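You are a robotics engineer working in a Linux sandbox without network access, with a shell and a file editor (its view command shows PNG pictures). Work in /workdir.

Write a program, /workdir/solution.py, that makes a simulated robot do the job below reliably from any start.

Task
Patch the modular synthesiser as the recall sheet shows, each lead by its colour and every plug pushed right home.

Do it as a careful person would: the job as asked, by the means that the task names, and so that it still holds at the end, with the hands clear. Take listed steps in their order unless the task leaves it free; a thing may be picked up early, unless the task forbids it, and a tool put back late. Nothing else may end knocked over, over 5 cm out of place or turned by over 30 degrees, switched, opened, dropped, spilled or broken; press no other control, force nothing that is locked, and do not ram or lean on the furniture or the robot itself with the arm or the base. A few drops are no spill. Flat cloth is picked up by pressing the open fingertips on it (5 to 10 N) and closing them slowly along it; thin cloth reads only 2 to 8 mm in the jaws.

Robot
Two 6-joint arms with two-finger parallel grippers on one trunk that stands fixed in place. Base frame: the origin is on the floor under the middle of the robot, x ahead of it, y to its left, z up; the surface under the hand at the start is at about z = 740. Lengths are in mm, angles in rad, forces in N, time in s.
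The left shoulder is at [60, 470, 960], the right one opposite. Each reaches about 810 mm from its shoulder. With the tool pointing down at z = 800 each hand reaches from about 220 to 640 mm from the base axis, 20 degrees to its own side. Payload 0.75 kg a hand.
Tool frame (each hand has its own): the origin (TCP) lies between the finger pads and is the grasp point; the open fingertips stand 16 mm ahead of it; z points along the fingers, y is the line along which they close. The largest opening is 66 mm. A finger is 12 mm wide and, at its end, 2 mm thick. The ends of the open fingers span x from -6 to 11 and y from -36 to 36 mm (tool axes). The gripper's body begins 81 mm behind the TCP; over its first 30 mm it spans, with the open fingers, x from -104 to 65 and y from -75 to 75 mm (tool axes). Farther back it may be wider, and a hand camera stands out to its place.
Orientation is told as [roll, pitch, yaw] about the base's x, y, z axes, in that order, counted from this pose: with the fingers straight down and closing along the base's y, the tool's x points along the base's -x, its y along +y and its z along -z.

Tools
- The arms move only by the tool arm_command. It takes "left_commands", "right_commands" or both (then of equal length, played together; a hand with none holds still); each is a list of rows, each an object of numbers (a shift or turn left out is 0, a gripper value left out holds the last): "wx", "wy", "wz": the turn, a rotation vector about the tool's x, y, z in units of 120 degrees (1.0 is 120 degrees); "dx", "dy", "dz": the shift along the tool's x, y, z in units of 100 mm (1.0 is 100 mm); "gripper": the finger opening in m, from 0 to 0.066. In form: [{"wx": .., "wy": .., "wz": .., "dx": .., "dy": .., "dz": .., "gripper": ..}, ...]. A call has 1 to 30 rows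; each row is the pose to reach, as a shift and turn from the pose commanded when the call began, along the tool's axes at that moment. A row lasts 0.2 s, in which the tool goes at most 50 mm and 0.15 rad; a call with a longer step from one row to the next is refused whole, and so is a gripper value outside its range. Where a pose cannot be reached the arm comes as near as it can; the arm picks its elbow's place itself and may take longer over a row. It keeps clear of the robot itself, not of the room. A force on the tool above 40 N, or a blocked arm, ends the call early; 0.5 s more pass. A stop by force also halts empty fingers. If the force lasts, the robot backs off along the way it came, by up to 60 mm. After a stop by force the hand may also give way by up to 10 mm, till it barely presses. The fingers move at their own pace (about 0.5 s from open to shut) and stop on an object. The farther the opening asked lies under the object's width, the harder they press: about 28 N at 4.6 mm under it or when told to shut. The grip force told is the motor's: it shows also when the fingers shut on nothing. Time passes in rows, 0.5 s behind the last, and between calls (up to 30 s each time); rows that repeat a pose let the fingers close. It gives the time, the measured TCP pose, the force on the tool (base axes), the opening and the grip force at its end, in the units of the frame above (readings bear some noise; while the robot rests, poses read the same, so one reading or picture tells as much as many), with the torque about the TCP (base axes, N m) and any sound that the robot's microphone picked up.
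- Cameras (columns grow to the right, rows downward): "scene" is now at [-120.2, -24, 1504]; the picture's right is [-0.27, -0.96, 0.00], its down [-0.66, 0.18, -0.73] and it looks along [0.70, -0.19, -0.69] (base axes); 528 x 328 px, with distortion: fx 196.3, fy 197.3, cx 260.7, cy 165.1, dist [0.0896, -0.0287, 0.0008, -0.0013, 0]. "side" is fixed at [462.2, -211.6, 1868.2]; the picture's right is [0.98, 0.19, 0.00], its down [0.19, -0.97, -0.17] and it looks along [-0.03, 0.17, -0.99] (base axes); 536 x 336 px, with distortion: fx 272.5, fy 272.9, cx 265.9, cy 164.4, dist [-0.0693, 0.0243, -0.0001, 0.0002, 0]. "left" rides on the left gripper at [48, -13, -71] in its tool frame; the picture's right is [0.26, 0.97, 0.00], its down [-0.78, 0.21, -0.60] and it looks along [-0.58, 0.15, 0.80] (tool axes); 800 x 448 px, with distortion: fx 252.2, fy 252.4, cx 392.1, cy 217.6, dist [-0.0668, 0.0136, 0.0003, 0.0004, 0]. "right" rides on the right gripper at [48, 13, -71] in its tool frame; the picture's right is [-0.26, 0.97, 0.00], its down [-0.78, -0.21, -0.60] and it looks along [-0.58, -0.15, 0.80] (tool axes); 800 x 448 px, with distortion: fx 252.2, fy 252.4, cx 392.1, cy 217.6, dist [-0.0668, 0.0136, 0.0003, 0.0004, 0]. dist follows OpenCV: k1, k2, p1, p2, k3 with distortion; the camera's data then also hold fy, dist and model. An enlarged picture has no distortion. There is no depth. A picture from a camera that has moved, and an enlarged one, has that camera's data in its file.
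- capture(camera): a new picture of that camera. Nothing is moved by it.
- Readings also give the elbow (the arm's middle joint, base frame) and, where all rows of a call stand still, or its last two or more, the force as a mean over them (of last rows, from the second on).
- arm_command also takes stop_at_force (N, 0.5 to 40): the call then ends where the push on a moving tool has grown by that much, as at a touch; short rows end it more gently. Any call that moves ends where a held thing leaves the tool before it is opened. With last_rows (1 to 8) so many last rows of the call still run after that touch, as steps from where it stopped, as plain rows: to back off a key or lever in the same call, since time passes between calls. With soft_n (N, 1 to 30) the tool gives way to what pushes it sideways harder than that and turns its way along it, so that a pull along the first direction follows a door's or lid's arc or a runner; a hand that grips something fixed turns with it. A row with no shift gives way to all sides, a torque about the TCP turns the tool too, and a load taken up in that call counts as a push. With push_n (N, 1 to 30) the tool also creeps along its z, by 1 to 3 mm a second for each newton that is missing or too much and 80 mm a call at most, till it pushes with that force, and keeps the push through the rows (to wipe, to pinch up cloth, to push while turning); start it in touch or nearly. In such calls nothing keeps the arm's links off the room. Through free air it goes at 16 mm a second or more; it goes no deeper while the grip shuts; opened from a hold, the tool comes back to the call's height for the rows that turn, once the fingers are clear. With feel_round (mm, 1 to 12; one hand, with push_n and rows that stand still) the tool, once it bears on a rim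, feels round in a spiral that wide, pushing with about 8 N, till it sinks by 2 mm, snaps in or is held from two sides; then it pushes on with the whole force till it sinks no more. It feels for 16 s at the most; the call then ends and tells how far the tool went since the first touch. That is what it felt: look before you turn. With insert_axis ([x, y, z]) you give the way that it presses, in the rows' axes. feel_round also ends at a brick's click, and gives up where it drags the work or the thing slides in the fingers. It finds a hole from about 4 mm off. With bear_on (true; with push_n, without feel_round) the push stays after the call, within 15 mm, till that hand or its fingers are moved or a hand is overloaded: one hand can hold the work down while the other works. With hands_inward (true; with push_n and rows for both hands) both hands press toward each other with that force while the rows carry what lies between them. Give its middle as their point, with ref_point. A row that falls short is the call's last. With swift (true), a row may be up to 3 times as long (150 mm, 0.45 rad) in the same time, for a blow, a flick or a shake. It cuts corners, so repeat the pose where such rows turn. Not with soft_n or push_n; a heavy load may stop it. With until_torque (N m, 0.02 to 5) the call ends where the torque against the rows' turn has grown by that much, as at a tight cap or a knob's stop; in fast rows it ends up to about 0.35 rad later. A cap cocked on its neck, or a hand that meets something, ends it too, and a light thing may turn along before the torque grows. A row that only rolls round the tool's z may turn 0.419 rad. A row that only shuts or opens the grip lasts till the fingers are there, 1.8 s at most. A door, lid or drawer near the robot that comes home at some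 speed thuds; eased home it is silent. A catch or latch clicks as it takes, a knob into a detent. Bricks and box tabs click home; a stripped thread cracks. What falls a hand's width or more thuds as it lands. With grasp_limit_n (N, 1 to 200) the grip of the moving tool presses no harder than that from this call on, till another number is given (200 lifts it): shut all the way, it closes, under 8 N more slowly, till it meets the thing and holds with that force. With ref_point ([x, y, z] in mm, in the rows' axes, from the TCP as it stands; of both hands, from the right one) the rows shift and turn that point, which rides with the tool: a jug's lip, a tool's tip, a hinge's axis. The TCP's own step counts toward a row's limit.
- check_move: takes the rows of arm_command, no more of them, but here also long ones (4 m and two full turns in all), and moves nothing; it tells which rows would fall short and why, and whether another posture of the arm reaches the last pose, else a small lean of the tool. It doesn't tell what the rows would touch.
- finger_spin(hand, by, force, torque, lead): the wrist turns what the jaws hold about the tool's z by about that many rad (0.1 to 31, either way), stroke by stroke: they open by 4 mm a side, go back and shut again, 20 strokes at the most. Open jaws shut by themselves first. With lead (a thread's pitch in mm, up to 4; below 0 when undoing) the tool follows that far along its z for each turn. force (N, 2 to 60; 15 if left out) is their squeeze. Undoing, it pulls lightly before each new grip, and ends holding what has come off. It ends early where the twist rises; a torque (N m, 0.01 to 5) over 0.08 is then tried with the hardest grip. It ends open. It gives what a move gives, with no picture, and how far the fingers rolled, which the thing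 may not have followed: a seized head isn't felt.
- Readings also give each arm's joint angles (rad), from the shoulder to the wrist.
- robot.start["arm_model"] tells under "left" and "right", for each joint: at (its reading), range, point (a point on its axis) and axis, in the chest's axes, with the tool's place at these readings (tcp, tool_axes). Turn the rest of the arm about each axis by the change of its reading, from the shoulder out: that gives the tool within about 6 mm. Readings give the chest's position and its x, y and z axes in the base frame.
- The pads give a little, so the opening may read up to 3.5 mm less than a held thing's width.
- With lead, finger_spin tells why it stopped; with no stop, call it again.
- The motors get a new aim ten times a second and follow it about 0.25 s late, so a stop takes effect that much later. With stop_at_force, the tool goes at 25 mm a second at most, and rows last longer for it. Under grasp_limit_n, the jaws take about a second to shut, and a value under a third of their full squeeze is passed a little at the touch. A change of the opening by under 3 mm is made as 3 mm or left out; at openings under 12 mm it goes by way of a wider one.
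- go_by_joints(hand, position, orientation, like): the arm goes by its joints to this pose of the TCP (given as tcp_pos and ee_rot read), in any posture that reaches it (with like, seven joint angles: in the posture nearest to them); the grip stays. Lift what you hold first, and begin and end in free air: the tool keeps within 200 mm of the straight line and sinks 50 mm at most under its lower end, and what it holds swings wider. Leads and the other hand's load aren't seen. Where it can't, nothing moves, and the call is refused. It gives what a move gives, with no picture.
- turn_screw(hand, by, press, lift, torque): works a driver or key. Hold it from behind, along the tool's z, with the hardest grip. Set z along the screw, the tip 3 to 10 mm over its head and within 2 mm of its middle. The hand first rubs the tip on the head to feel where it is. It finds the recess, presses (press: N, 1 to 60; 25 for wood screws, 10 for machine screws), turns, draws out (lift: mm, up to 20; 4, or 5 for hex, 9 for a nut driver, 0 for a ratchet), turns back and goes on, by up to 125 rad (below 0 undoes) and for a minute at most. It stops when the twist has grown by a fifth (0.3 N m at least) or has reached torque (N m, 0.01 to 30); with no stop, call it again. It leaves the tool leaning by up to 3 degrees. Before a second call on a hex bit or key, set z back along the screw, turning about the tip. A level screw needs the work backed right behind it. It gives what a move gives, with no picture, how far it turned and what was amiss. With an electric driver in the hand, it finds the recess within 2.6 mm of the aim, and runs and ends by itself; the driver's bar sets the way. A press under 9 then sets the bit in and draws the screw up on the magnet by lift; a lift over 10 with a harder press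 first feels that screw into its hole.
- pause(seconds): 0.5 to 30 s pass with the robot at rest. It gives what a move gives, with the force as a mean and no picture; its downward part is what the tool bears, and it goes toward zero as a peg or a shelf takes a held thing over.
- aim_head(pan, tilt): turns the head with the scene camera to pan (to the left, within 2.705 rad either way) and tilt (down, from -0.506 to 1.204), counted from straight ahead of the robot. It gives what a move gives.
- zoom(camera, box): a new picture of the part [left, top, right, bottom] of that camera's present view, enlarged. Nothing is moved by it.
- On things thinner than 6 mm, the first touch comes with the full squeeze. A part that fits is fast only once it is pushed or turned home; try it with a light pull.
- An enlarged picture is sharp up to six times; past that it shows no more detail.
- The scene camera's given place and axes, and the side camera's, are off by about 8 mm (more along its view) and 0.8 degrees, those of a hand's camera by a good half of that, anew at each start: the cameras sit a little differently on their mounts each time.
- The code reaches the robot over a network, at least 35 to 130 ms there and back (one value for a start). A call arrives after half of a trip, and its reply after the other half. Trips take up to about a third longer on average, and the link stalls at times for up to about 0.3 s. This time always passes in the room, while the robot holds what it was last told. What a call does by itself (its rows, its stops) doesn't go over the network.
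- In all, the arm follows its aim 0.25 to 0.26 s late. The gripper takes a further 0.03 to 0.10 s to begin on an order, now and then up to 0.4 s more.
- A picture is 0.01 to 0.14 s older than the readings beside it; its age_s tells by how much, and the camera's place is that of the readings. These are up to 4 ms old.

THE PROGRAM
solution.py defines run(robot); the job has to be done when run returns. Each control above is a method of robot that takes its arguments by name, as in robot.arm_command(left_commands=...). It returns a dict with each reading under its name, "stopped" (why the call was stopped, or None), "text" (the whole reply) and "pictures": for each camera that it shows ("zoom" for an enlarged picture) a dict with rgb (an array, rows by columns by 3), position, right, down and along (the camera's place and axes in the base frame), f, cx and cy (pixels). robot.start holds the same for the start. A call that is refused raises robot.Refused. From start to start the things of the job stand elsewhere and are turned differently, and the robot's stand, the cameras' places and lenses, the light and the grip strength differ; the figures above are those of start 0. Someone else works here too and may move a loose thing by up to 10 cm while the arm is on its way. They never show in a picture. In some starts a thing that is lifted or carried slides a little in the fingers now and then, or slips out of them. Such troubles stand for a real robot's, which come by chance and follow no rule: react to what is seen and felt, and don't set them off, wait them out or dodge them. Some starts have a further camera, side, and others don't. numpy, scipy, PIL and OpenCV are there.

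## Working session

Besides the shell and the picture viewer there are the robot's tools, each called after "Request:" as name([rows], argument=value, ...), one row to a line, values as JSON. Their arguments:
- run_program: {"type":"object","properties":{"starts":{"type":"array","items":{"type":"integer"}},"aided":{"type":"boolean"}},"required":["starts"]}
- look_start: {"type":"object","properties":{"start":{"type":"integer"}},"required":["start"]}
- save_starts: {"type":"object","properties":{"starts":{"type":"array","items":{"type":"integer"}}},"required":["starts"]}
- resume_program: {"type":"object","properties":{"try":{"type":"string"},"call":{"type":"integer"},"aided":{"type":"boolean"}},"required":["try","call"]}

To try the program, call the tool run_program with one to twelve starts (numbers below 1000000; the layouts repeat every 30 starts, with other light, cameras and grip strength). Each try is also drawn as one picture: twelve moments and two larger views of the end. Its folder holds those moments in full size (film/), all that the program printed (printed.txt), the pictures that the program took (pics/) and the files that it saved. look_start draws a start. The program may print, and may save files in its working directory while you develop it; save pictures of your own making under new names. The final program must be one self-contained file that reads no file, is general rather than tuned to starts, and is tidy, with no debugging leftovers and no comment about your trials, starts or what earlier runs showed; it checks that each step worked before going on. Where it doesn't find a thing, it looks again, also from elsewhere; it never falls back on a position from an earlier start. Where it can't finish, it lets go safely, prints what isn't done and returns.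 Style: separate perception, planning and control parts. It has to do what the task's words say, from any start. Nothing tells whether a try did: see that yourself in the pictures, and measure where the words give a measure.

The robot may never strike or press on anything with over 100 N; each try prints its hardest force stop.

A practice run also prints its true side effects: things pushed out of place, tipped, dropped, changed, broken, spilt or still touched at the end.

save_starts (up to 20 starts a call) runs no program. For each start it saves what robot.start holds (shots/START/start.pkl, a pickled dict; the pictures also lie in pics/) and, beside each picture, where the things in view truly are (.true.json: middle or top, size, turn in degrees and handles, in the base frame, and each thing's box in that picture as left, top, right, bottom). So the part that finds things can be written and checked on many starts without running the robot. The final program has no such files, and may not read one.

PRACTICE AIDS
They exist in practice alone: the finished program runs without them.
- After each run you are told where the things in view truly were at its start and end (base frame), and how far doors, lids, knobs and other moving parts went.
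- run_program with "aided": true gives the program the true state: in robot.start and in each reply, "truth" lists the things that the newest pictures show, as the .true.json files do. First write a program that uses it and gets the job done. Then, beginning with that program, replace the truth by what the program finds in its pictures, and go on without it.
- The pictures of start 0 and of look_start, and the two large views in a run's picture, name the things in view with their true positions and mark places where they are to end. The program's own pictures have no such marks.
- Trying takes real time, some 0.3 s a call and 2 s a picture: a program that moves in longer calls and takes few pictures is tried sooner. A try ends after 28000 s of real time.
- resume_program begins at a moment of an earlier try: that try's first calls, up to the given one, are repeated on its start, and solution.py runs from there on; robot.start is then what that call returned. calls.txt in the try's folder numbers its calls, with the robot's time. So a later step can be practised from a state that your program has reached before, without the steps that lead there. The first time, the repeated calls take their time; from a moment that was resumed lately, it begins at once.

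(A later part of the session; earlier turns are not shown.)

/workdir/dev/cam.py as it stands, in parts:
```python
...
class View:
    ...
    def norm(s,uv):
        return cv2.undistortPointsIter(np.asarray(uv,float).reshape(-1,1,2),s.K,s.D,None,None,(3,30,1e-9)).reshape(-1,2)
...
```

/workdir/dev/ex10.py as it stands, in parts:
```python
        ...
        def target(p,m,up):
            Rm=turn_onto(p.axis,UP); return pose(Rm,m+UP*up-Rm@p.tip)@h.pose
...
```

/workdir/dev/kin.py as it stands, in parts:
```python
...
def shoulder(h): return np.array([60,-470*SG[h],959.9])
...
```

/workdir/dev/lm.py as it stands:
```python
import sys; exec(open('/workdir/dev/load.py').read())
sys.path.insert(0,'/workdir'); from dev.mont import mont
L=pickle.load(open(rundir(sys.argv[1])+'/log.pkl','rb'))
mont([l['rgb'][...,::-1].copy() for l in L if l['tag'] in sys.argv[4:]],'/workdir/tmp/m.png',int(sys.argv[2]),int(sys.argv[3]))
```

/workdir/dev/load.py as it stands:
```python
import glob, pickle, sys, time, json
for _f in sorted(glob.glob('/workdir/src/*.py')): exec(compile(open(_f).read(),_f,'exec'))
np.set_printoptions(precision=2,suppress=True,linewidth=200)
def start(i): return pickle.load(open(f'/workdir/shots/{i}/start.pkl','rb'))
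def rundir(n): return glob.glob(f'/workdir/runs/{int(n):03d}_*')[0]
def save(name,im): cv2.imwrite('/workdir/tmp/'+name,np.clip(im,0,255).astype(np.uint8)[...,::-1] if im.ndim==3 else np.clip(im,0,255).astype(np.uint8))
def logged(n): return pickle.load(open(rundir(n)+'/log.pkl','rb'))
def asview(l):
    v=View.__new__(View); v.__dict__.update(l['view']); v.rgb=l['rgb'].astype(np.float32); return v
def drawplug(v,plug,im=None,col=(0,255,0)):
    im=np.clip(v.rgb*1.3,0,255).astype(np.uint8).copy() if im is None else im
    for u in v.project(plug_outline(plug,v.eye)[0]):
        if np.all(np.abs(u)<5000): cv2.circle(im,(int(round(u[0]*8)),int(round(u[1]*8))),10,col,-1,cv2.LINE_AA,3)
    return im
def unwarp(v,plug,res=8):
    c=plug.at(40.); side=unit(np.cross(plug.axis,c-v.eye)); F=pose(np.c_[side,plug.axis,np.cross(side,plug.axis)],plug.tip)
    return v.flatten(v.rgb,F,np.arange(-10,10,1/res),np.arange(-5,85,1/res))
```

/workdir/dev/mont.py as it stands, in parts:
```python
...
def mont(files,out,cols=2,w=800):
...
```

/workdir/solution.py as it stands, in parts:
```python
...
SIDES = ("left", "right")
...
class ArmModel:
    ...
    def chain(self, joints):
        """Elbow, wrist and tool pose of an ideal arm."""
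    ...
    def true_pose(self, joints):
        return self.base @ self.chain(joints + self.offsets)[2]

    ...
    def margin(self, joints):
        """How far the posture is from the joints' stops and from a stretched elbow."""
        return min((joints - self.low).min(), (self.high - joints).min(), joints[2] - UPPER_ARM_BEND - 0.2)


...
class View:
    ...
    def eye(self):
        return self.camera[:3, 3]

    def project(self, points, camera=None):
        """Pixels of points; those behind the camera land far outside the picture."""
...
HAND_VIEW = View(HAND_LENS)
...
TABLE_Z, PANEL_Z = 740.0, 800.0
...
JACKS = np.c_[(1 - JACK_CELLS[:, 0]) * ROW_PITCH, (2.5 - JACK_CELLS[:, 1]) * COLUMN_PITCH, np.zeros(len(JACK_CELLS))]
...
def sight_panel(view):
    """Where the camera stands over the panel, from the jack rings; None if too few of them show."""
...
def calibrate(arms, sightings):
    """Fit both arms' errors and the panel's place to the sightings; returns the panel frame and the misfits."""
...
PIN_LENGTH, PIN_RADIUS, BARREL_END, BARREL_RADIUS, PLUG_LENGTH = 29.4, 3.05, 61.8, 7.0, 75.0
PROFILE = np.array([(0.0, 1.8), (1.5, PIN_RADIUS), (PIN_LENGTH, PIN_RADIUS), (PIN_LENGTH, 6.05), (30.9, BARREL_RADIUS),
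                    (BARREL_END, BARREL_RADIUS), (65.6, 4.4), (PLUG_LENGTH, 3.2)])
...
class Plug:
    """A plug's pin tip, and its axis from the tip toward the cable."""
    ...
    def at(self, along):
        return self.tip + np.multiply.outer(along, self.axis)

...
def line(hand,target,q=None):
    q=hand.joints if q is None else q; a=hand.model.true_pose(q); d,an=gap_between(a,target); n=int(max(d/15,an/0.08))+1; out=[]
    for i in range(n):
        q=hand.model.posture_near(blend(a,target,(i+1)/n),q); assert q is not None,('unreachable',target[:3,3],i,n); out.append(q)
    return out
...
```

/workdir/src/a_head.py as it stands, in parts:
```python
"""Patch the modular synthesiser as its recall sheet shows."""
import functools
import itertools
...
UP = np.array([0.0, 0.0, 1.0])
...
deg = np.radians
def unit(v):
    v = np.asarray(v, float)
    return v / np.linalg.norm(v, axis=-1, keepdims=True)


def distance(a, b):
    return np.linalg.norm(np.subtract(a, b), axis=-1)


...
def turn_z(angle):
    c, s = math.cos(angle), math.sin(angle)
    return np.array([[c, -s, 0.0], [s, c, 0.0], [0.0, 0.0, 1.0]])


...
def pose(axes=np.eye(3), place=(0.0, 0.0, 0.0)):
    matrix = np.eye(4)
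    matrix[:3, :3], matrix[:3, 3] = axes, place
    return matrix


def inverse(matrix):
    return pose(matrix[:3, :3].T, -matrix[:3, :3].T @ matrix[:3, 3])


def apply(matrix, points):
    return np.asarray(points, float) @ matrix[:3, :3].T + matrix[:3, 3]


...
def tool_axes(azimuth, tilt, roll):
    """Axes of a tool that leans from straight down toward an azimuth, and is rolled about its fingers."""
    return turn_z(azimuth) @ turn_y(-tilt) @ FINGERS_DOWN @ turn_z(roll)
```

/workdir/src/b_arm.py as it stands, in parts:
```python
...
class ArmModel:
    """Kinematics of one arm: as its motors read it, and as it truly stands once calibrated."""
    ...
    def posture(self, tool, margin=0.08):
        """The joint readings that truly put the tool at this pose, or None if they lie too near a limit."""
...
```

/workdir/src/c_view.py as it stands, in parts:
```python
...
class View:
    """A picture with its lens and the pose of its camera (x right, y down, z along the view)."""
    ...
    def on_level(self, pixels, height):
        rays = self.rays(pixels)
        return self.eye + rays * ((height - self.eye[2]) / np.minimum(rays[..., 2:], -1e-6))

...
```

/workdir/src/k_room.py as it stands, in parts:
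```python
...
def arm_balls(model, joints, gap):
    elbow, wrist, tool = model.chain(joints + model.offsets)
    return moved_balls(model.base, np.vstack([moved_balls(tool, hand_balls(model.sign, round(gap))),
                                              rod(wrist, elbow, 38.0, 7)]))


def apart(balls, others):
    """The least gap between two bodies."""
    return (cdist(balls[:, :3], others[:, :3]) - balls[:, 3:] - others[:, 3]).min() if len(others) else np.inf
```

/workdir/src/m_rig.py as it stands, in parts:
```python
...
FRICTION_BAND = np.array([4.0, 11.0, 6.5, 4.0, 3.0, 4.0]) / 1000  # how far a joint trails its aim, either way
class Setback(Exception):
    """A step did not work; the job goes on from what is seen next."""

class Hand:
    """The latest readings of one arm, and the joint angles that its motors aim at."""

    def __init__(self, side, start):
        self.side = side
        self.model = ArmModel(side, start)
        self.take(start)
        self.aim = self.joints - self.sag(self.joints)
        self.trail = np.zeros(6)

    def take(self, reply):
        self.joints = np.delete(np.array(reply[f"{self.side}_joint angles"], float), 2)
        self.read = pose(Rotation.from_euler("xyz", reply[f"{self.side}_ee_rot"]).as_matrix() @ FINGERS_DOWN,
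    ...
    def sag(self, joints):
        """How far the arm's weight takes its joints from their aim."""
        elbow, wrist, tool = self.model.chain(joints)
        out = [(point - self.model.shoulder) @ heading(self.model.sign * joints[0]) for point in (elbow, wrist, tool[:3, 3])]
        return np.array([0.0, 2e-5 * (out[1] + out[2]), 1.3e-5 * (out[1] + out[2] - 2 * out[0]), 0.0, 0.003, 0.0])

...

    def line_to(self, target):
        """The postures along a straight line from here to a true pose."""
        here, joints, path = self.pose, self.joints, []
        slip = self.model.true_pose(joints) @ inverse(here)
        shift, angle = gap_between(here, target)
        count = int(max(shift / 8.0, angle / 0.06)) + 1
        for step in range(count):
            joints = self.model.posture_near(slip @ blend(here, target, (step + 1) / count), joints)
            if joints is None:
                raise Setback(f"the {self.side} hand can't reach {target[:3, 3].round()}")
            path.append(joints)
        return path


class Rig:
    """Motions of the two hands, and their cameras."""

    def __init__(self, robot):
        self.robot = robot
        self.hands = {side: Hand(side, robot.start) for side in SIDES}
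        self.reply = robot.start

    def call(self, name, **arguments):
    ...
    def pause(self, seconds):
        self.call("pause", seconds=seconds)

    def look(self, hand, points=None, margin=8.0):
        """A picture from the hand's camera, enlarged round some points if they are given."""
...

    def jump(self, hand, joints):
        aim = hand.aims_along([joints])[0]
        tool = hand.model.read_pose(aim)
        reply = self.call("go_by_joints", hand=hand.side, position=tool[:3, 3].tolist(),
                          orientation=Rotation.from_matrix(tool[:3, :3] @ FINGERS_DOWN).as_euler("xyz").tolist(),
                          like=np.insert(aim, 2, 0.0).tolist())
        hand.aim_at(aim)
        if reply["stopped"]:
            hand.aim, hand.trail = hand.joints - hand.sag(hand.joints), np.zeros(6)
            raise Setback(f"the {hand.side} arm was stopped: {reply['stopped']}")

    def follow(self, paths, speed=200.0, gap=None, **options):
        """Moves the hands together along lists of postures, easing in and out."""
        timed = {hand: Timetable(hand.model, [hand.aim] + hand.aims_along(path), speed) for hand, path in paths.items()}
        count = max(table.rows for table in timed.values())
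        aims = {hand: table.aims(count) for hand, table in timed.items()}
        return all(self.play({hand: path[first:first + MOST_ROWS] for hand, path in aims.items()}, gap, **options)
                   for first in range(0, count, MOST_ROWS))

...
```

```bash
cd /workdir; cat > tmp/q.py <<'E'
exec(open('/workdir/dev/load.py').read())
s=start(0); print(s['arm_model']['left']['range']); print([k for k in s])
A=[]
for i in range(30):
    s=start(i); A.append(np.r_[s['left_tcp_pos'],s['right_tcp_pos'],s['chest position'],s['left_joint angles'][5],s['right_joint angles'][5]])
A=np.array(A); print(A.min(0)); print(A.max(0))
m=ArmModel('left',start(0)); t=time.time()
T=pose(tool_axes(-.7,.8,0),[400,100,900])
for i in range(1000): q=m.posture(T)
print(q,time.time()-t); t=time.time()
for i in range(1000): b=arm_balls(m,q,30)
print(len(b),time.time()-t); t=time.time()
for i in range(1000): apart(b,b)
print(time.time()-t)
sys.path.insert(0,'/workdir'); from dev.mont import mont
import os
fs=[f'shots/{i}/pics/000_side.png' for i in range(30) if os.path.exists(f'shots/{i}/pics/000_side.png')]
print(len(fs)); mont([cv2.imread(f) for f in fs[1:10]],'tmp/m.png',3,520)
E
python3 tmp/q.py
```

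```text
[[-3.05433, 3.05433], [-1.81514, 1.22173], [0.0, 0.0], [0.03491, 3.10669], [-3.05433, 3.05433], [-1.8326, 2.19911], [-3.05433, 3.05433]]
['stopped', 'text', 't', 'left_tcp_pos', 'left_ee_rot', 'left_contact_force', 'left_moment', 'left_finger_gap', 'left_grip_force', 'left_joint angles', 'left_elbow', 'right_tcp_pos', 'right_ee_rot', 'right_contact_force', 'right_moment', 'right_finger_gap', 'right_grip_force', 'right_joint angles', 'right_elbow', 'chest position', 'chest axes', 'head pan, tilt', 'pictures', 'arm_model']
[ 274.3    58.4   972.8   261.5  -296.5   973.6    -0.2    -0.2   959.7     1.32    1.43]
[ 460.7   693.5  1079.3   433.9   -31.3  1103.1     0.2     0.2   960.2     1.75    1.82]
None 0.02017688751220703Traceback (most recent call last):
  File "/workdir/tmp/q.py", line 11, in <module>
    for i in range(1000): b=arm_balls(m,q,30)
                            ~~~~~~~~~^^^^^^^^
  File "/workdir/src/k_room.py", line 28, in arm_balls
    elbow, wrist, tool = model.chain(joints + model.offsets)
                                     ~~~~~~~^~~~~~~~~~~~~~~
TypeError: unsupported operand type(s) for +: 'NoneType' and 'float'
```

View /workdir/tmp/m.png

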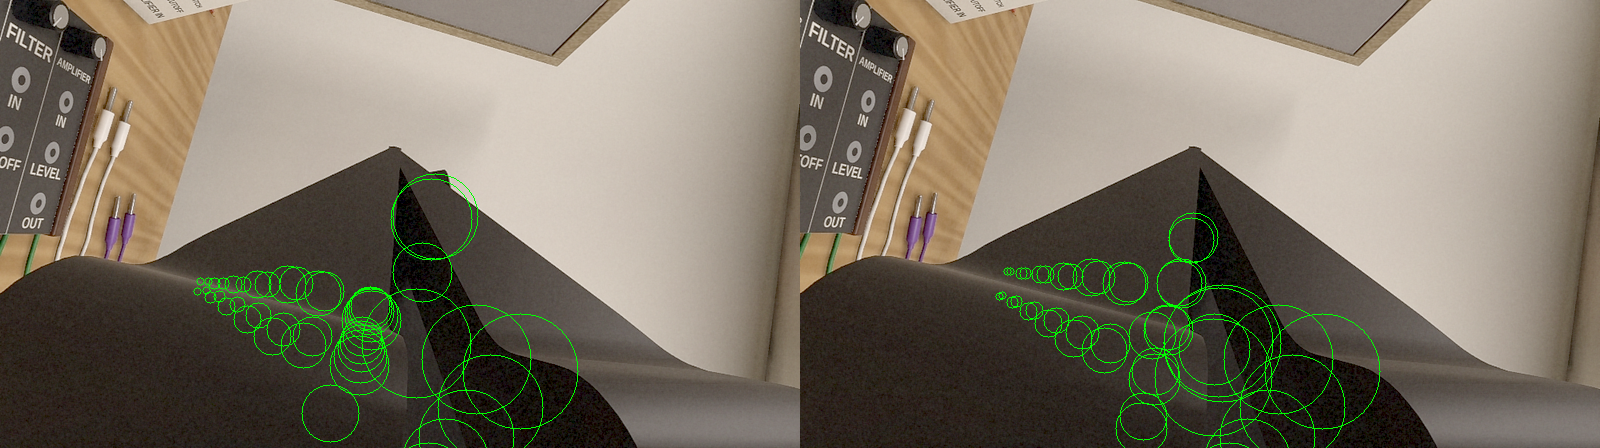

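```bash
cd /workdir; sed -i 's/tool_axes(-.7,.8,0)/tool_axes(-.7,.3,0)/' tmp/q.py; python3 tmp/q.py | tail -4
```

```text
[ 0.84  0.39  1.6  -0.06  0.85  0.18] 0.020476579666137695
47 0.05299735069274902
0.01521611213684082
30
```

View /workdir/tmp/m.png

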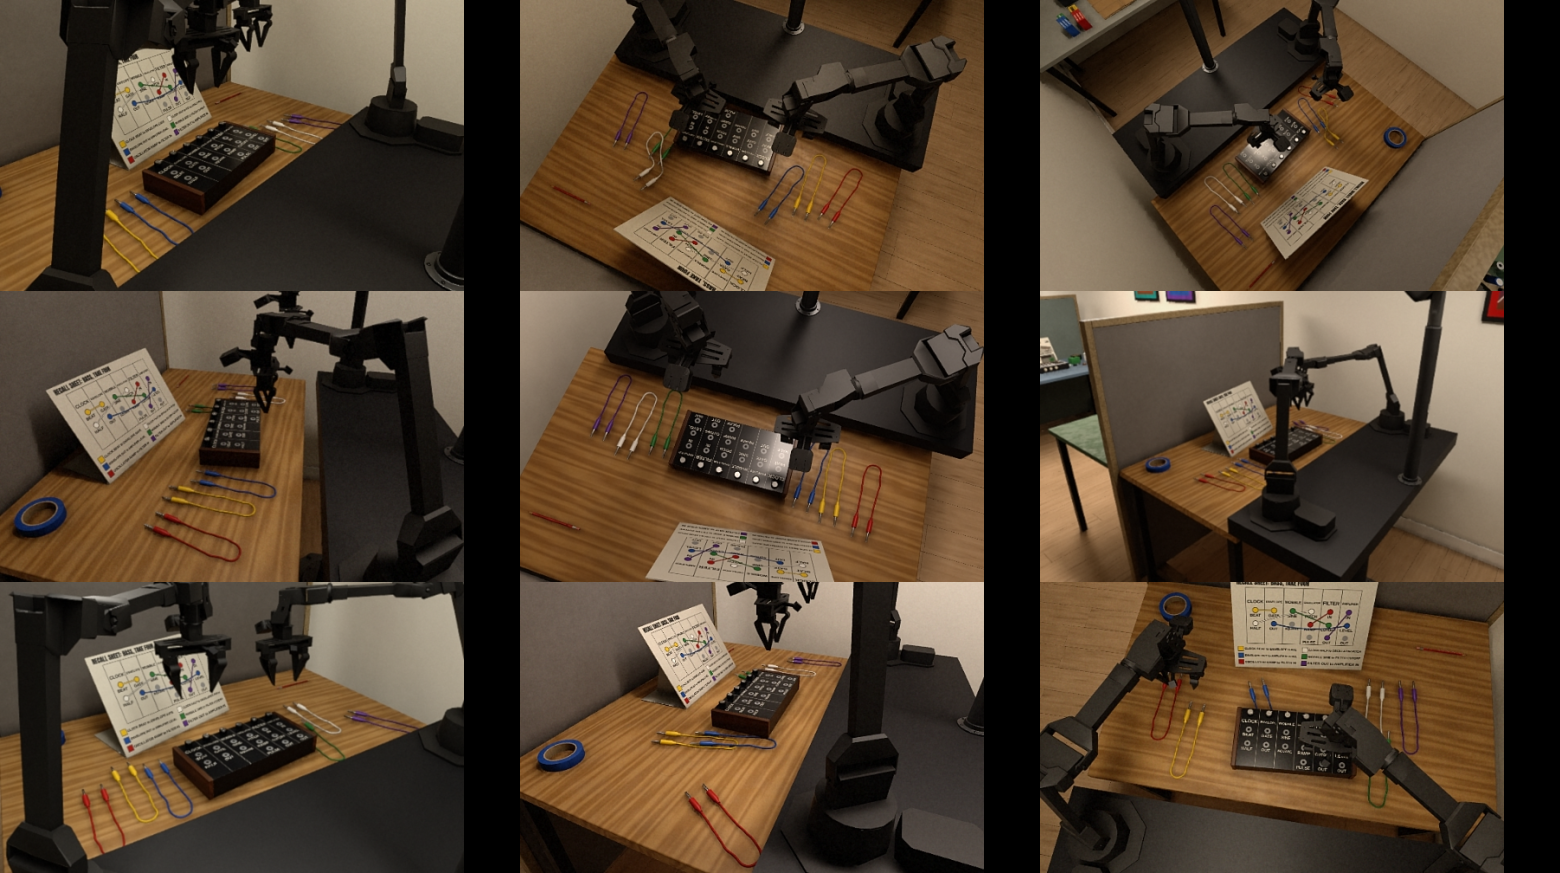

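```bash
cd /workdir; cat > tmp/q.py <<'E'
exec(open('/workdir/dev/load.py').read())
sys.path.insert(0,'/workdir'); from dev.mont import mont
mont([cv2.imread(f'shots/9/pics/000_{c}.png') for c in ('left','right','scene','side')],'tmp/m.png',2,800)
for t in json.load(open('shots/9/pics/000_side.true.json'))['things']:
    if t['name'].startswith(('blue','green')): print(t)
E
python3 tmp/q.py
```

```text
{'name': 'blue patch lead', 'centre': [467.0, 95.0, 743.0], 'corners': [[559.0, 112.0, 746.0], [540.0, 152.0, 746.0], [393.0, 83.0, 742.0], [407.0, 52.0, 742.0]], 'top_z': 746.0, 'box': [247, 134, 268, 147]}
{'name': 'blue patch plug', 'centre': [573.0, 167.0, 747.0], 'size': [14.0, 14.0, 75.0], 'yaw': 115.0, 'tilt': 90, 'foot_top_z': [737.0, 756.0], 'box': [240, 114, 249, 138]}
{'name': 'blue patch plug', 'centre': [591.0, 126.0, 747.0], 'size': [14.0, 14.0, 75.0], 'yaw': 115.0, 'tilt': 90, 'foot_top_z': [737.0, 756.0], 'box': [256, 110, 265, 134]}
{'name': 'green patch lead', 'centre': [343.0, -260.0, 743.0], 'corners': [[432.0, -282.0, 746.0], [435.0, -238.0, 748.0], [275.0, -240.0, 742.0], [270.0, -278.0, 742.0]], 'top_z': 748.0, 'box': [379, 224, 402, 261]}
{'name': 'green patch plug', 'centre': [470.0, -238.0, 747.0], 'size': [14.0, 14.0, 75.0], 'yaw': 86.0, 'tilt': 88, 'foot_top_z': [736.0, 757.0]}
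{'name': 'green patch plug', 'centre': [468.0, -282.0, 747.0], 'size': [14.0, 14.0, 75.0], 'yaw': 90.0, 'tilt': 90, 'foot_top_z': [737.0, 756.0], 'box': [400, 171, 405, 187]}
```

View /workdir/tmp/m.png

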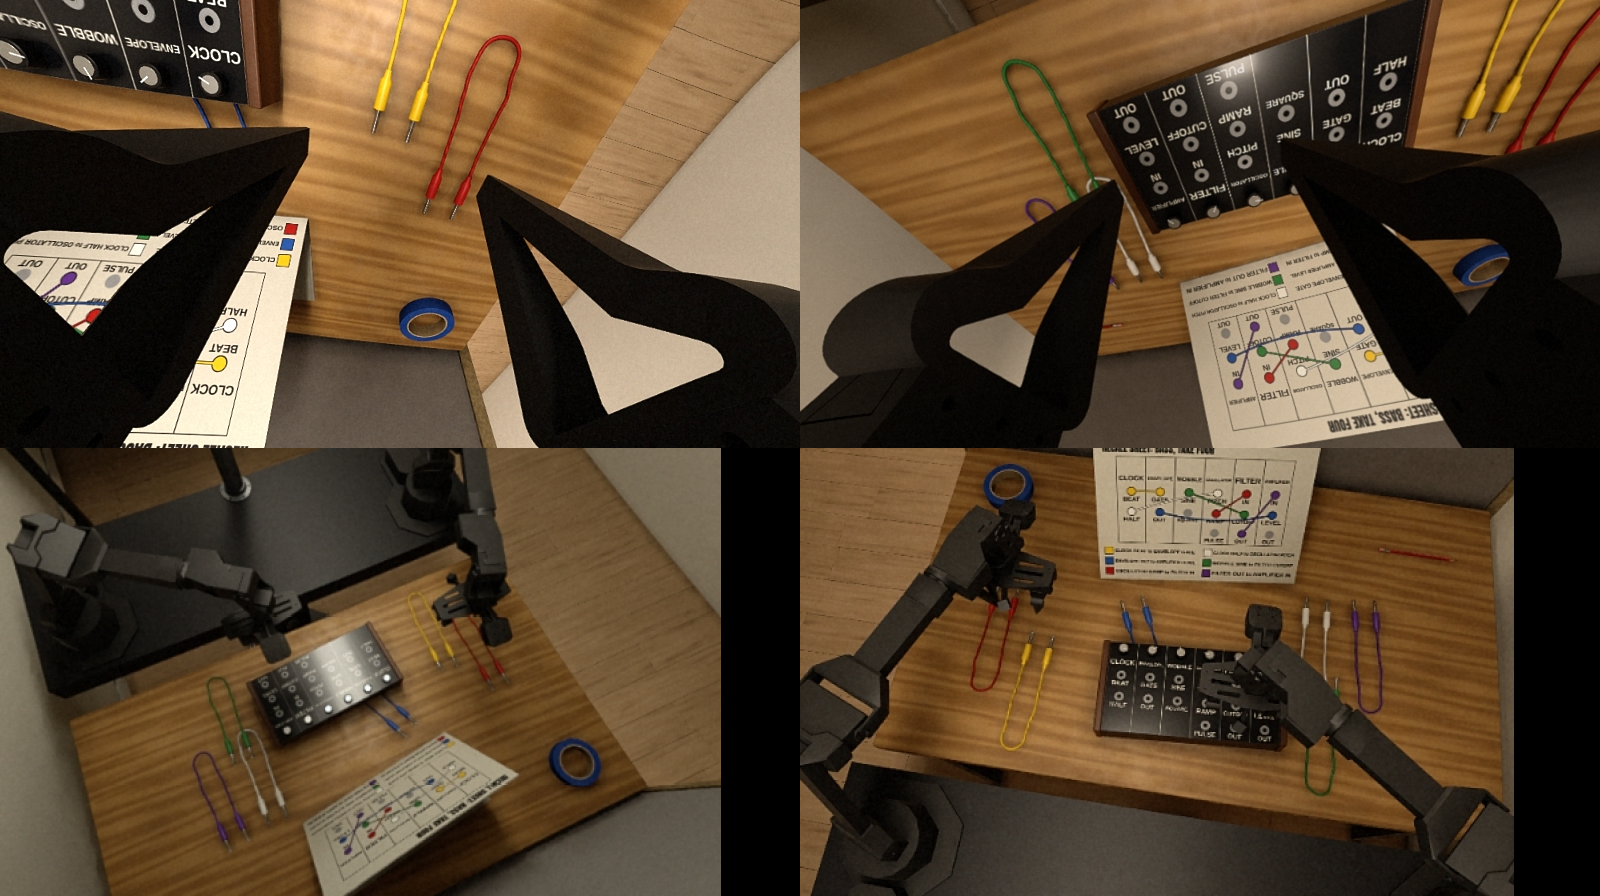

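```bash
cd /workdir; cat > tmp/q.py <<'E'
exec(open('/workdir/dev/load.py').read())
s=start(0); v=View(s['pictures']['side'])
print('stand',v.on_level(np.array([[236,12.],[201,312],[62,272]]),833))
print('desk',v.on_level(np.array([[245,35.],[400,62],[183,318]]),740))
s=start(9); v=View(s['pictures']['side']); k=536/714
print('stand',v.on_level(np.array([[900-800,768-448.],[1400-800,838-448]])*k,833))
print('desk',v.on_level(np.array([[875-800,745-448.],[1495-800,825-448],[1497-800,515-448]])*k,740))
E
python3 tmp/q.py
```

```text
stand [[ 172.02  599.22  833.  ]
 [ 301.41 -610.22  833.  ]
 [-244.38 -583.97  833.  ]]
desk [[ 213.85  558.36  740.  ]
 [ 940.67  565.22  740.  ]
 [ 222.25 -682.62  740.  ]]
stand [[ 177.29  499.5   833.  ]
 [ 198.17 -388.42  833.  ]]
desk [[ 219.88  607.02  740.  ]
 [ 258.05 -610.15  740.  ]
 [ 963.51 -640.78  740.  ]]
```

```bash
cd /workdir; cat > src/k_room.py <<'E'
# --------------------------------------------------------------------------------------------------
# Planning: what the arms must keep clear of (a body is a set of balls: x, y, z, radius)
# --------------------------------------------------------------------------------------------------

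FINGER_BALLS = np.array([(3.0, 1.0, 12.5, 3.0), (4.5, 2.5, 3.0, 4.0), (7.0, 5.0, -9.0, 6.0), (11.0, 8.0, -24.0, 9.0),
                         (16.0, 12.0, -42.0, 12.0), (16.0, 14.0, -62.0, 14.0)])
BODY_BALLS = np.array([(x, y, -96.0, 16.0) for x in (-12.0, 12.0) for y in (-60.0, -30.0, 0.0, 30.0, 60.0)]
                      + [(-82.0, y, -120.0, 28.0) for y in (-8.0, 8.0)]
                      + [(-45.0, 0.0, -122.0, 20.0), (0.0, 0.0, -130.0, 36.0), (0.0, 0.0, -170.0, 36.0)])
FINGER_END = 8  # so many of a hand's first balls make up the ends of its fingers
NO_BALLS = np.zeros((0, 4))
FAR = 5000.0


@functools.lru_cache(maxsize=None)
def hand_balls(sign, gap):
    """The gripper in its tool frame, fingertips first."""
    fingers = [ball * [x, y, 1, 1] + [0, y * gap / 2, 0, 0] for ball in FINGER_BALLS for x in (-1, 1) for y in (-1, 1)]
    return np.vstack([fingers, BODY_BALLS, [(52.0, 13.0 * sign, -88.0, 18.0)]])


def moved_balls(matrix, balls):
    return np.c_[apply(matrix, balls[:, :3]), balls[:, 3]]


def rod(start, end, radius, count):
    return np.c_[np.linspace(start, end, count), np.full(count, radius)]


def plug_balls(plug, first=3.0, last=PLUG_LENGTH):
    along = np.arange(first, last, 7.0)
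    return np.c_[plug.at(along), np.interp(along, *PROFILE.T)]


def arm_balls(model, joints, gap, load=NO_BALLS):
    """An arm from its fingertips to its elbow, with what it holds (given in the tool frame)."""
    elbow, wrist, tool = model.chain(joints + model.offsets)
    hand = moved_balls(tool, np.vstack([hand_balls(model.sign, round(gap)), load]))
    return moved_balls(model.base, np.vstack([hand, rod(wrist, elbow, 38.0, 7)]))


def apart(balls, others):
    """The least gap between two bodies."""
    return (cdist(balls[:, :3], others[:, :3]) - balls[:, 3:] - others[:, 3]).min() if len(others) else np.inf


class Block:
    def __init__(self, low, high, frame=np.eye(4)):
        self.middle, self.half = np.add(low, high) / 2, np.subtract(high, low) / 2
        self.into = inverse(frame)

    def gap(self, balls):
        beyond = np.abs(apply(self.into, balls[:, :3]) - self.middle) - self.half
        return (np.linalg.norm(np.maximum(beyond, 0), axis=1) + np.minimum(beyond.max(axis=1), 0) - balls[:, 3]).min()


class Room:
    """The furniture, and what is known so far of the things on the desk."""

    def __init__(self):
        self.panel = None
        self.seated = {}
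        self.blocks = {"stand": Block((-FAR, -FAR, 0), (200, FAR, 835)),
                       "wall": Block((-FAR, -FAR, 0), (FAR, -690, FAR)),
                       "partition": Block((900, -FAR, 0), (FAR, FAR, FAR)),
                       "synthesiser": Block((0, -400, 0), (FAR, 400, 830)),
                       "sheet": Block((540, -400, 0), (FAR, 400, 1000))}

    def set_panel(self, panel):
        self.panel = panel
        self.blocks["synthesiser"] = Block((-70, -181, -FAR), (108, 181, 0), panel)
        self.blocks["knobs"] = Block((72, -155, -FAR), (98, 155, 22), panel)

    def jack(self, number):
        return apply(self.panel, JACKS[number])

    def seated_balls(self, jacks):
        """The plugs in these jacks, with the stiff start of their cables."""
        return np.vstack([NO_BALLS] + [plug_balls(Plug(self.jack(jack) - PIN_LENGTH * UP, UP), 36.0, 100.0)
                                       for jack in jacks])

    def clearance(self, balls, skip=()):
        gaps = [block.gap(balls) for name, block in self.blocks.items() if name not in skip]
        if "desk" not in skip:
            gaps.append((balls[:, 2] - balls[:, 3]).min() - TABLE_Z)
        if "plugs" not in skip:
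            gaps.append(apart(balls, self.plugs))
        return min(gaps)

    plugs = NO_BALLS

    def seat(self, jack, colour):
        self.seated[jack] = colour
        self.plugs = self.seated_balls(self.seated)


def find_route(start, goal, clearance, valid, wanted=30.0, tries=160):
    """Postures from start to goal (joint vectors of one or both arms) that keep clear, or None."""
    def spread(corners):
        legs = [np.linspace(a, b, int(np.abs(b - a).max() / 0.05) + 2)[1:] for a, b in zip(corners, corners[1:])]
        return np.vstack(legs)

    def rate(vias):
        path = spread([start, *vias, goal])
        gaps = np.array([clearance(joints) for joints in path])
        due = np.minimum(np.minimum(ends[0] + 150 * distance(path, start), ends[1] + 150 * distance(path, goal)), wanted)
        lack = np.maximum(due - gaps, 0.0)
        return distance(path[1:], path[:-1]).sum() + np.sum((lack / 15.0) ** 2), lack.max(), gaps.min(), path

    ends, rng = (clearance(start), clearance(goal)), np.random.default_rng(0)
    vias = np.linspace(start, goal, 4)[1:3]
    best = rate(vias)
    for _ in range(tries):
        if best[1] < 0.3 * wanted:
            break
        shifts = rng.normal(size=(1, len(start))) * rng.choice([0.08, 0.2, 0.45]) * (rng.random(len(start)) < 0.5)
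        other = vias + shifts * [[[1], [0]], [[0], [1]], [[1], [1]]][rng.integers(3)]
        if all(map(valid, other)) and (rating := rate(other))[0] < best[0]:
            vias, best = other, rating
    return best[3] if best[2] >= min(4.0, min(ends) - 2.0) else None


E
cat > src/l_plan.py <<'E'
# --------------------------------------------------------------------------------------------------
# Planning: where to look from
# --------------------------------------------------------------------------------------------------

SIGHT = unit([-0.17, 0.0, 1.0])  # the middle of what the fingers leave free of a hand camera's view, in tool axes


def bearing(model, point):
    """The azimuth of a point from the arm's shoulder."""
    return math.atan2(point[1] - model.shoulder[1], point[0] - model.shoulder[0])


def in_sight(model, tool, points):
    """Which points the hand's camera shows, clear of the fingers."""
    rays = apply(inverse(tool), points) - model.mount[:3, 3]
    pixels = HAND_VIEW.project(points, tool @ model.mount)
    return (rays[..., 0] > -0.46 * rays[..., 2]) & np.all((pixels > 12) & (pixels < HAND_VIEW.size - 12), axis=-1)


def outlooks(model, target, swings, tilts, rolls, reaches):
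    """Postures that look at the target, by the tool's swing from the arm's bearing, its tilt and roll (degrees)."""
    for swing, tilt, roll, reach in itertools.product(swings, tilts, rolls, reaches):
        axes = tool_axes(bearing(model, target) + deg(swing), deg(tilt), deg(roll))
        joints = model.posture(pose(axes, target - axes @ (SIGHT * reach + model.mount[:3, 3])), 0.15)
        if joints is not None:
            yield joints


def diverse(postures, count, start):
    """Some of the postures that differ much from each other, in an order that is short to travel."""
    postures = np.array(postures) 
    weights, chosen, tour = np.array([3.0, 2.0, 2.0, 1.0, 1.5, 0.7]), [], [start]
    for _ in range(min(count, len(postures))):
        known = np.array(chosen or [postures.mean(axis=0)])
        chosen.append(postures[np.argmax(cdist(postures * weights, known * weights).min(axis=1))])
    while chosen:
        tour.append(chosen.pop(int(np.argmin(np.abs(np.array(chosen) - tour[-1]).max(axis=1)))))
    return tour[1:]


E
python3 - <<'E'
import re
p='/workdir/src/m_rig.py'; s=open(p).read()
a=s.index('    def line_to(self, target):'); b=s.index('class Rig:')
s=s[:a]+'''    def line_to(self, target):
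        """The postures along a straight line from here to a true pose."""
        path = self.model.line(self.joints, self.model.true_pose(self.joints) @ inverse(self.pose) @ target)
        if path is None:
            raise Setback(f"the {self.side} hand can't reach {target[:3, 3].round()}")
        return path

    def balls(self, joints=None, gap=None):
        return arm_balls(self.model, self.joints if joints is None else joints, self.gap if gap is None else gap,
                         NO_BALLS if self.held is None else plug_balls(self.held))


'''+s[b:]
s=s.replace('''        self.trail = np.zeros(6)

    def take''','''        self.trail = np.zeros(6)
        self.held = None

    def take''')
a=s.index('    def jump(self'); b=s.index('    def follow(')
s=s[:a]+s[b:]
s=s.replace('''        timed = {hand: Timetable''','''        for hand in paths:
            if np.any(np.abs(hand.joints - hand.sag(hand.joints) - hand.aim) > 3 * FRICTION_BAND):
                hand.aim = hand.joints - hand.sag(hand.joints) - hand.trail
        timed = {hand: Timetable''')
open(p,'w').write(s)
E
cat > src/n_job.py <<'E'
# --------------------------------------------------------------------------------------------------
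# The job: moving about and taking stock
# --------------------------------------------------------------------------------------------------

class Workplace:
    """The rig in its room: free moves that keep clear of everything, and the first look round."""

    def __init__(self, robot):
        self.rig, self.room = Rig(robot), Room()
        self.hands = list(self.rig.hands.values())

    def other(self, hand):
        return self.hands[1 - self.hands.index(hand)]

    def clearance(self, postures, skip=()):
        """The least gap with some hands in these postures, and the rest where they are."""
        bodies = {hand: hand.balls(postures.get(hand)) for hand in self.hands}
        return min(apart(*bodies.values()), *(self.room.clearance(bodies[hand], skip) for hand in postures))

    def travel(self, goals, speed=220.0, also=None, gap=None):
        """Takes the hands through free air to these postures; also(postures) is a further gap to keep."""
        def split(joints):
            return dict(zip(goals, joints.reshape(-1, 6)))

        path = find_route(np.concatenate([hand.joints for hand in goals]), np.concatenate(list(goals.values())),
                          lambda joints: min(self.clearance(split(joints)), also(split(joints)) if also else np.inf),
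                          lambda joints: all(hand.model.margin(part) > 0.08 for hand, part in split(joints).items()))
        if path is None:
            raise Setback("no clear way was found")
        if not self.rig.follow(dict(zip(goals, np.split(path, len(goals), axis=1))), speed, gap):
            raise Setback(f"a free move was cut short ({self.rig.reply['stopped']})")

    def rest_posture(self, hand):
        place = np.array([330.0, -hand.model.sign * 430.0, 1060.0])
        return hand.model.posture(pose(tool_axes(bearing(hand.model, place), 0.2, 0.0), place))

    def rest(self, *hands):
        self.travel({hand: self.rest_posture(hand) for hand in hands}, gap=66.0)

    def look_at(self, hand, points, swings=(-30, 0, 30), tilts=(0, 15), rolls=range(-90, 91, 15), reaches=(330,)):
        """Goes where the hand's camera shows most of the points, and takes a picture of them."""
        def merit(joints):
            shown = in_sight(hand.model, hand.model.true_pose(joints), points).mean()
            return 10 * shown + min(self.clearance({hand: joints}), 50.0) / 10 - 0.3 * distance(joints, hand.joints)

        postures = [joints for joints in outlooks(hand.model, points.mean(axis=0), swings, tilts, rolls, reaches)
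                    if self.clearance({hand: joints}) > 20.0]
        if not postures:
            raise Setback(f"the {hand.side} hand can't look at {points.mean(axis=0).round()}")
        self.travel({hand: max(postures, key=merit)})
        return self.rig.look(hand, points)

    def find_panel(self):
        """The panel's rough frame, from the first picture that shows enough of its jacks."""
        for x, y in ((400, -20), (330, -120), (470, 80), (470, -120), (330, 80), (560, -20), (400, 220), (400, -260)):
            hand = self.rig.hands["left" if y > 0 else "right"]
            with attempt():
                self.rest(self.other(hand))
                self.look_at(hand, JACKS + [x, y, PANEL_Z])
                view = self.rig.look(hand)
                if sighting := sight_panel(view):
                    frame = view.camera @ inverse(sighting.camera_on_panel)
                    return pose(turn_z(math.atan2(frame[1, 0], frame[0, 0])), [*frame[:2, 3], PANEL_Z])
        raise Setback("the synthesiser was not found")

    def calibrate_arms(self):
        """Looks at the panel from differing postures, to learn how both arms truly stand and where the panel is."""
        self.room.set_panel(self.find_panel())
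        jacks, sightings = apply(self.room.panel, JACKS), {side: [] for side in SIDES}
        for hand in self.hands[::-1]:
            self.rest(self.other(hand))
            postures = [joints for joints in outlooks(hand.model, jacks.mean(axis=0), range(-45, 46, 15), (0, 15, 30, 45),
                                                      range(-135, 136, 15), (200, 250, 310))
                        if in_sight(hand.model, hand.model.true_pose(joints), jacks).sum() >= 14
                        and self.clearance({hand: joints}) > 50.0]
            for joints in diverse(postures, 6, hand.joints) + postures[::len(postures) // 6 + 1]:
                with attempt():
                    self.travel({hand: joints})
                    self.rig.pause(0.5)
                    sightings[hand.side] += filter(None, [sight_panel(self.rig.look(hand))])
                if len(sightings[hand.side]) == 6:
                    break
        panel, misfits = calibrate({hand.side: hand.model for hand in self.hands}, sightings)
        print(panel[:3, 3], np.degrees(np.arctan2(panel[1, 0], panel[0, 0])), misfits)
        self.room.set_panel(panel)


E
python3 - <<'E'
p='/workdir/src/m_rig.py'; s=open(p).read()
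s=s.replace('''class Hand:''','''@contextlib.contextmanager
def attempt():
    """Runs a step that may fail without ending the job."""
    try:
        yield
    except Setback as setback:
        print("setback:", setback)


class Hand:''',1)
open(p,'w').write(s)
p='/workdir/src/a_head.py'; s=open(p).read()
s=s.replace('import functools','import contextlib\nimport functools'); open(p,'w').write(s)
E
cat > dev/dbg.py <<'E'
import pickle, time
np.set_printoptions(precision=2,suppress=True,linewidth=200)
LOG=[]
def plugs(r,col): return [t for t in r.get('truth',[]) if t['name']==col+' patch plug']
def keep(v,tag,**k):
    LOG.append(dict(tag=tag,jpg=cv2.imencode('.png',v.rgb.astype(np.uint8))[1],view={a:b for a,b in v.__dict__.items() if a!='rgb'},**k)); return v
def ptp(rig,col,tag,cam='side'):
    p=plugs(rig.robot.capture(camera=cam),col); print(tag,rig.reply['t'],[(a['centre'],a['yaw'],a['tilt']) for a in p]); return p
E
cat > dev/ex12.py <<'E'
def run(robot):
    t0=time.time(); w=Workplace(robot); rig=w.rig; L,R=w.hands
    try:
        w.calibrate_arms(); P=w.room.panel; print('t',rig.reply['t'],time.time()-t0)
        LOG.append(dict(tag='cal',P=P,err={h.side:h.model.errors for h in w.hands}))
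        h=L; pts=apply(P,[[x,y,z] for x,z in ((230,-40),(400,180)) for y in (-200,200)])
        keep(w.look_at(h,pts,swings=range(-60,61,15),tilts=(40,50,60),rolls=range(-60,61,15),reaches=(360,420)),'sheet',side=h.side)
        keep(rig.look(h),'sheetw',side=h.side)
        w.rest(L)
        for h in (L,R):
            for x in (420,580):
                pts=np.array([[x+dx,-h.model.sign*y,747.] for dx in (-100,100) for y in (100,580)])
                with attempt():
                    keep(w.look_at(h,pts,reaches=(360,)),'desk',side=h.side,truth=rig.reply.get('truth'))
        print('t',rig.reply['t'])
    finally:
        print('real',time.time()-t0); pickle.dump(LOG,open('log.pkl','wb'))
E
cat > dev/mk.sh <<'E'
#!/bin/bash
cd /workdir; cat src/*.py dev/dbg.py dev/$1.py > solution.py; python3 -m py_compile solution.py && wc -l solution.py
E
chmod +x dev/mk.sh; dev/mk.sh ex12
python3 - <<'E'
p='/workdir/dev/load.py'; s=open(p).read()
s=s.replace("v.rgb=l['rgb'].astype(np.float32)","v.rgb=(l['rgb'] if 'rgb' in l else cv2.imdecode(l['jpg'],1)).astype(np.float32)")
open(p,'w').write(s)
open('/workdir/dev/lm.py','w').write('''import sys; exec(open('/workdir/dev/load.py').read())
sys.path.insert(0,'/workdir'); from dev.mont import mont
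L=[l for n in sys.argv[1].split(',') for l in logged(n)]
mont([asview(l).rgb.astype(np.uint8)[...,::-1].copy() for l in L if l['tag'] in sys.argv[4:]],'/workdir/tmp/m.png',int(sys.argv[2]),int(sys.argv[3]))
''')
E
```

```text
1027 solution.py
```

Request:
run_program(starts=[9])

```text
start 9: the program ran to its end; ended at 83 s after 54 calls; force stops 0; side effects: none; picture: runs/017_start9/film.png
truly, at the start (base frame, mm): yellow patch lead middle [343.0, 341.0, 743.0]; yellow patch plug middle [471.0, 356.0, 747.0], turned 87.0 degrees; yellow patch plug middle [468.0, 311.0, 747.0], turned 87.0 degrees; white patch lead middle [513.0, -233.0, 743.0]; white patch plug middle [639.0, -210.0, 747.0], turned 90.0 degrees; white patch plug middle [639.0, -255.0, 747.0], turned 90.0 degrees; blue patch lead middle [467.0, 95.0, 743.0]; blue patch plug middle [573.0, 167.0, 747.0], turned 115.0 degrees; blue patch plug middle [591.0, 126.0, 747.0], turned 115.0 degrees; green patch lead middle [343.0, -260.0, 743.0]; green patch plug middle [470.0, -238.0, 747.0], turned 86.0 degrees; green patch plug middle [468.0, -282.0, 747.0], turned 90.0 degrees; red patch lead middle [445.0, 434.0, 743.0]; red patch plug middle [571.0, 454.0, 747.0], turned 89.0 degrees; red patch plug middle [570.0, 409.0, 747.0], turned 89.0 degrees; purple patch lead middle [525.0, -349.0, 743.0]
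truly, at the end (base frame, mm): yellow patch lead middle [343.0, 341.0, 743.0]; yellow patch plug middle [471.0, 356.0, 747.0], turned 87.0 degrees; yellow patch plug middle [468.0, 311.0, 747.0], turned 87.0 degrees; white patch lead middle [513.0, -233.0, 743.0]; white patch plug middle [639.0, -210.0, 747.0], turned 90.0 degrees; white patch plug middle [639.0, -255.0, 747.0], turned 90.0 degrees; blue patch lead middle [467.0, 95.0, 743.0]; blue patch plug middle [573.0, 167.0, 747.0], turned 115.0 degrees; blue patch plug middle [591.0, 126.0, 747.0], turned 115.0 degrees; green patch lead middle [343.0, -260.0, 743.0]; green patch plug middle [470.0, -238.0, 747.0], turned 86.0 degrees; green patch plug middle [468.0, -282.0, 747.0], turned 90.0 degrees; red patch lead middle [445.0, 434.0, 743.0]; red patch plug middle [571.0, 454.0, 747.0], turned 89.0 degrees; red patch plug middle [570.0, 409.0, 747.0], turned 89.0 degrees; purple patch lead middle [525.0, -349.0, 743.0]
[391.76  12.14 800.  ] 5.23083376489806 [0.18 0.29 0.58 0.38 0.76 0.76 0.36 0.39 0.14 0.31 0.35 0.2 ]
t 66.0 43.79894185066223
t 83.0
real 55.002235412597656
```

```bash
cd /workdir; python3 dev/lm.py 17 2 800 sheet sheetw desk
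```

```text
(no output)
```

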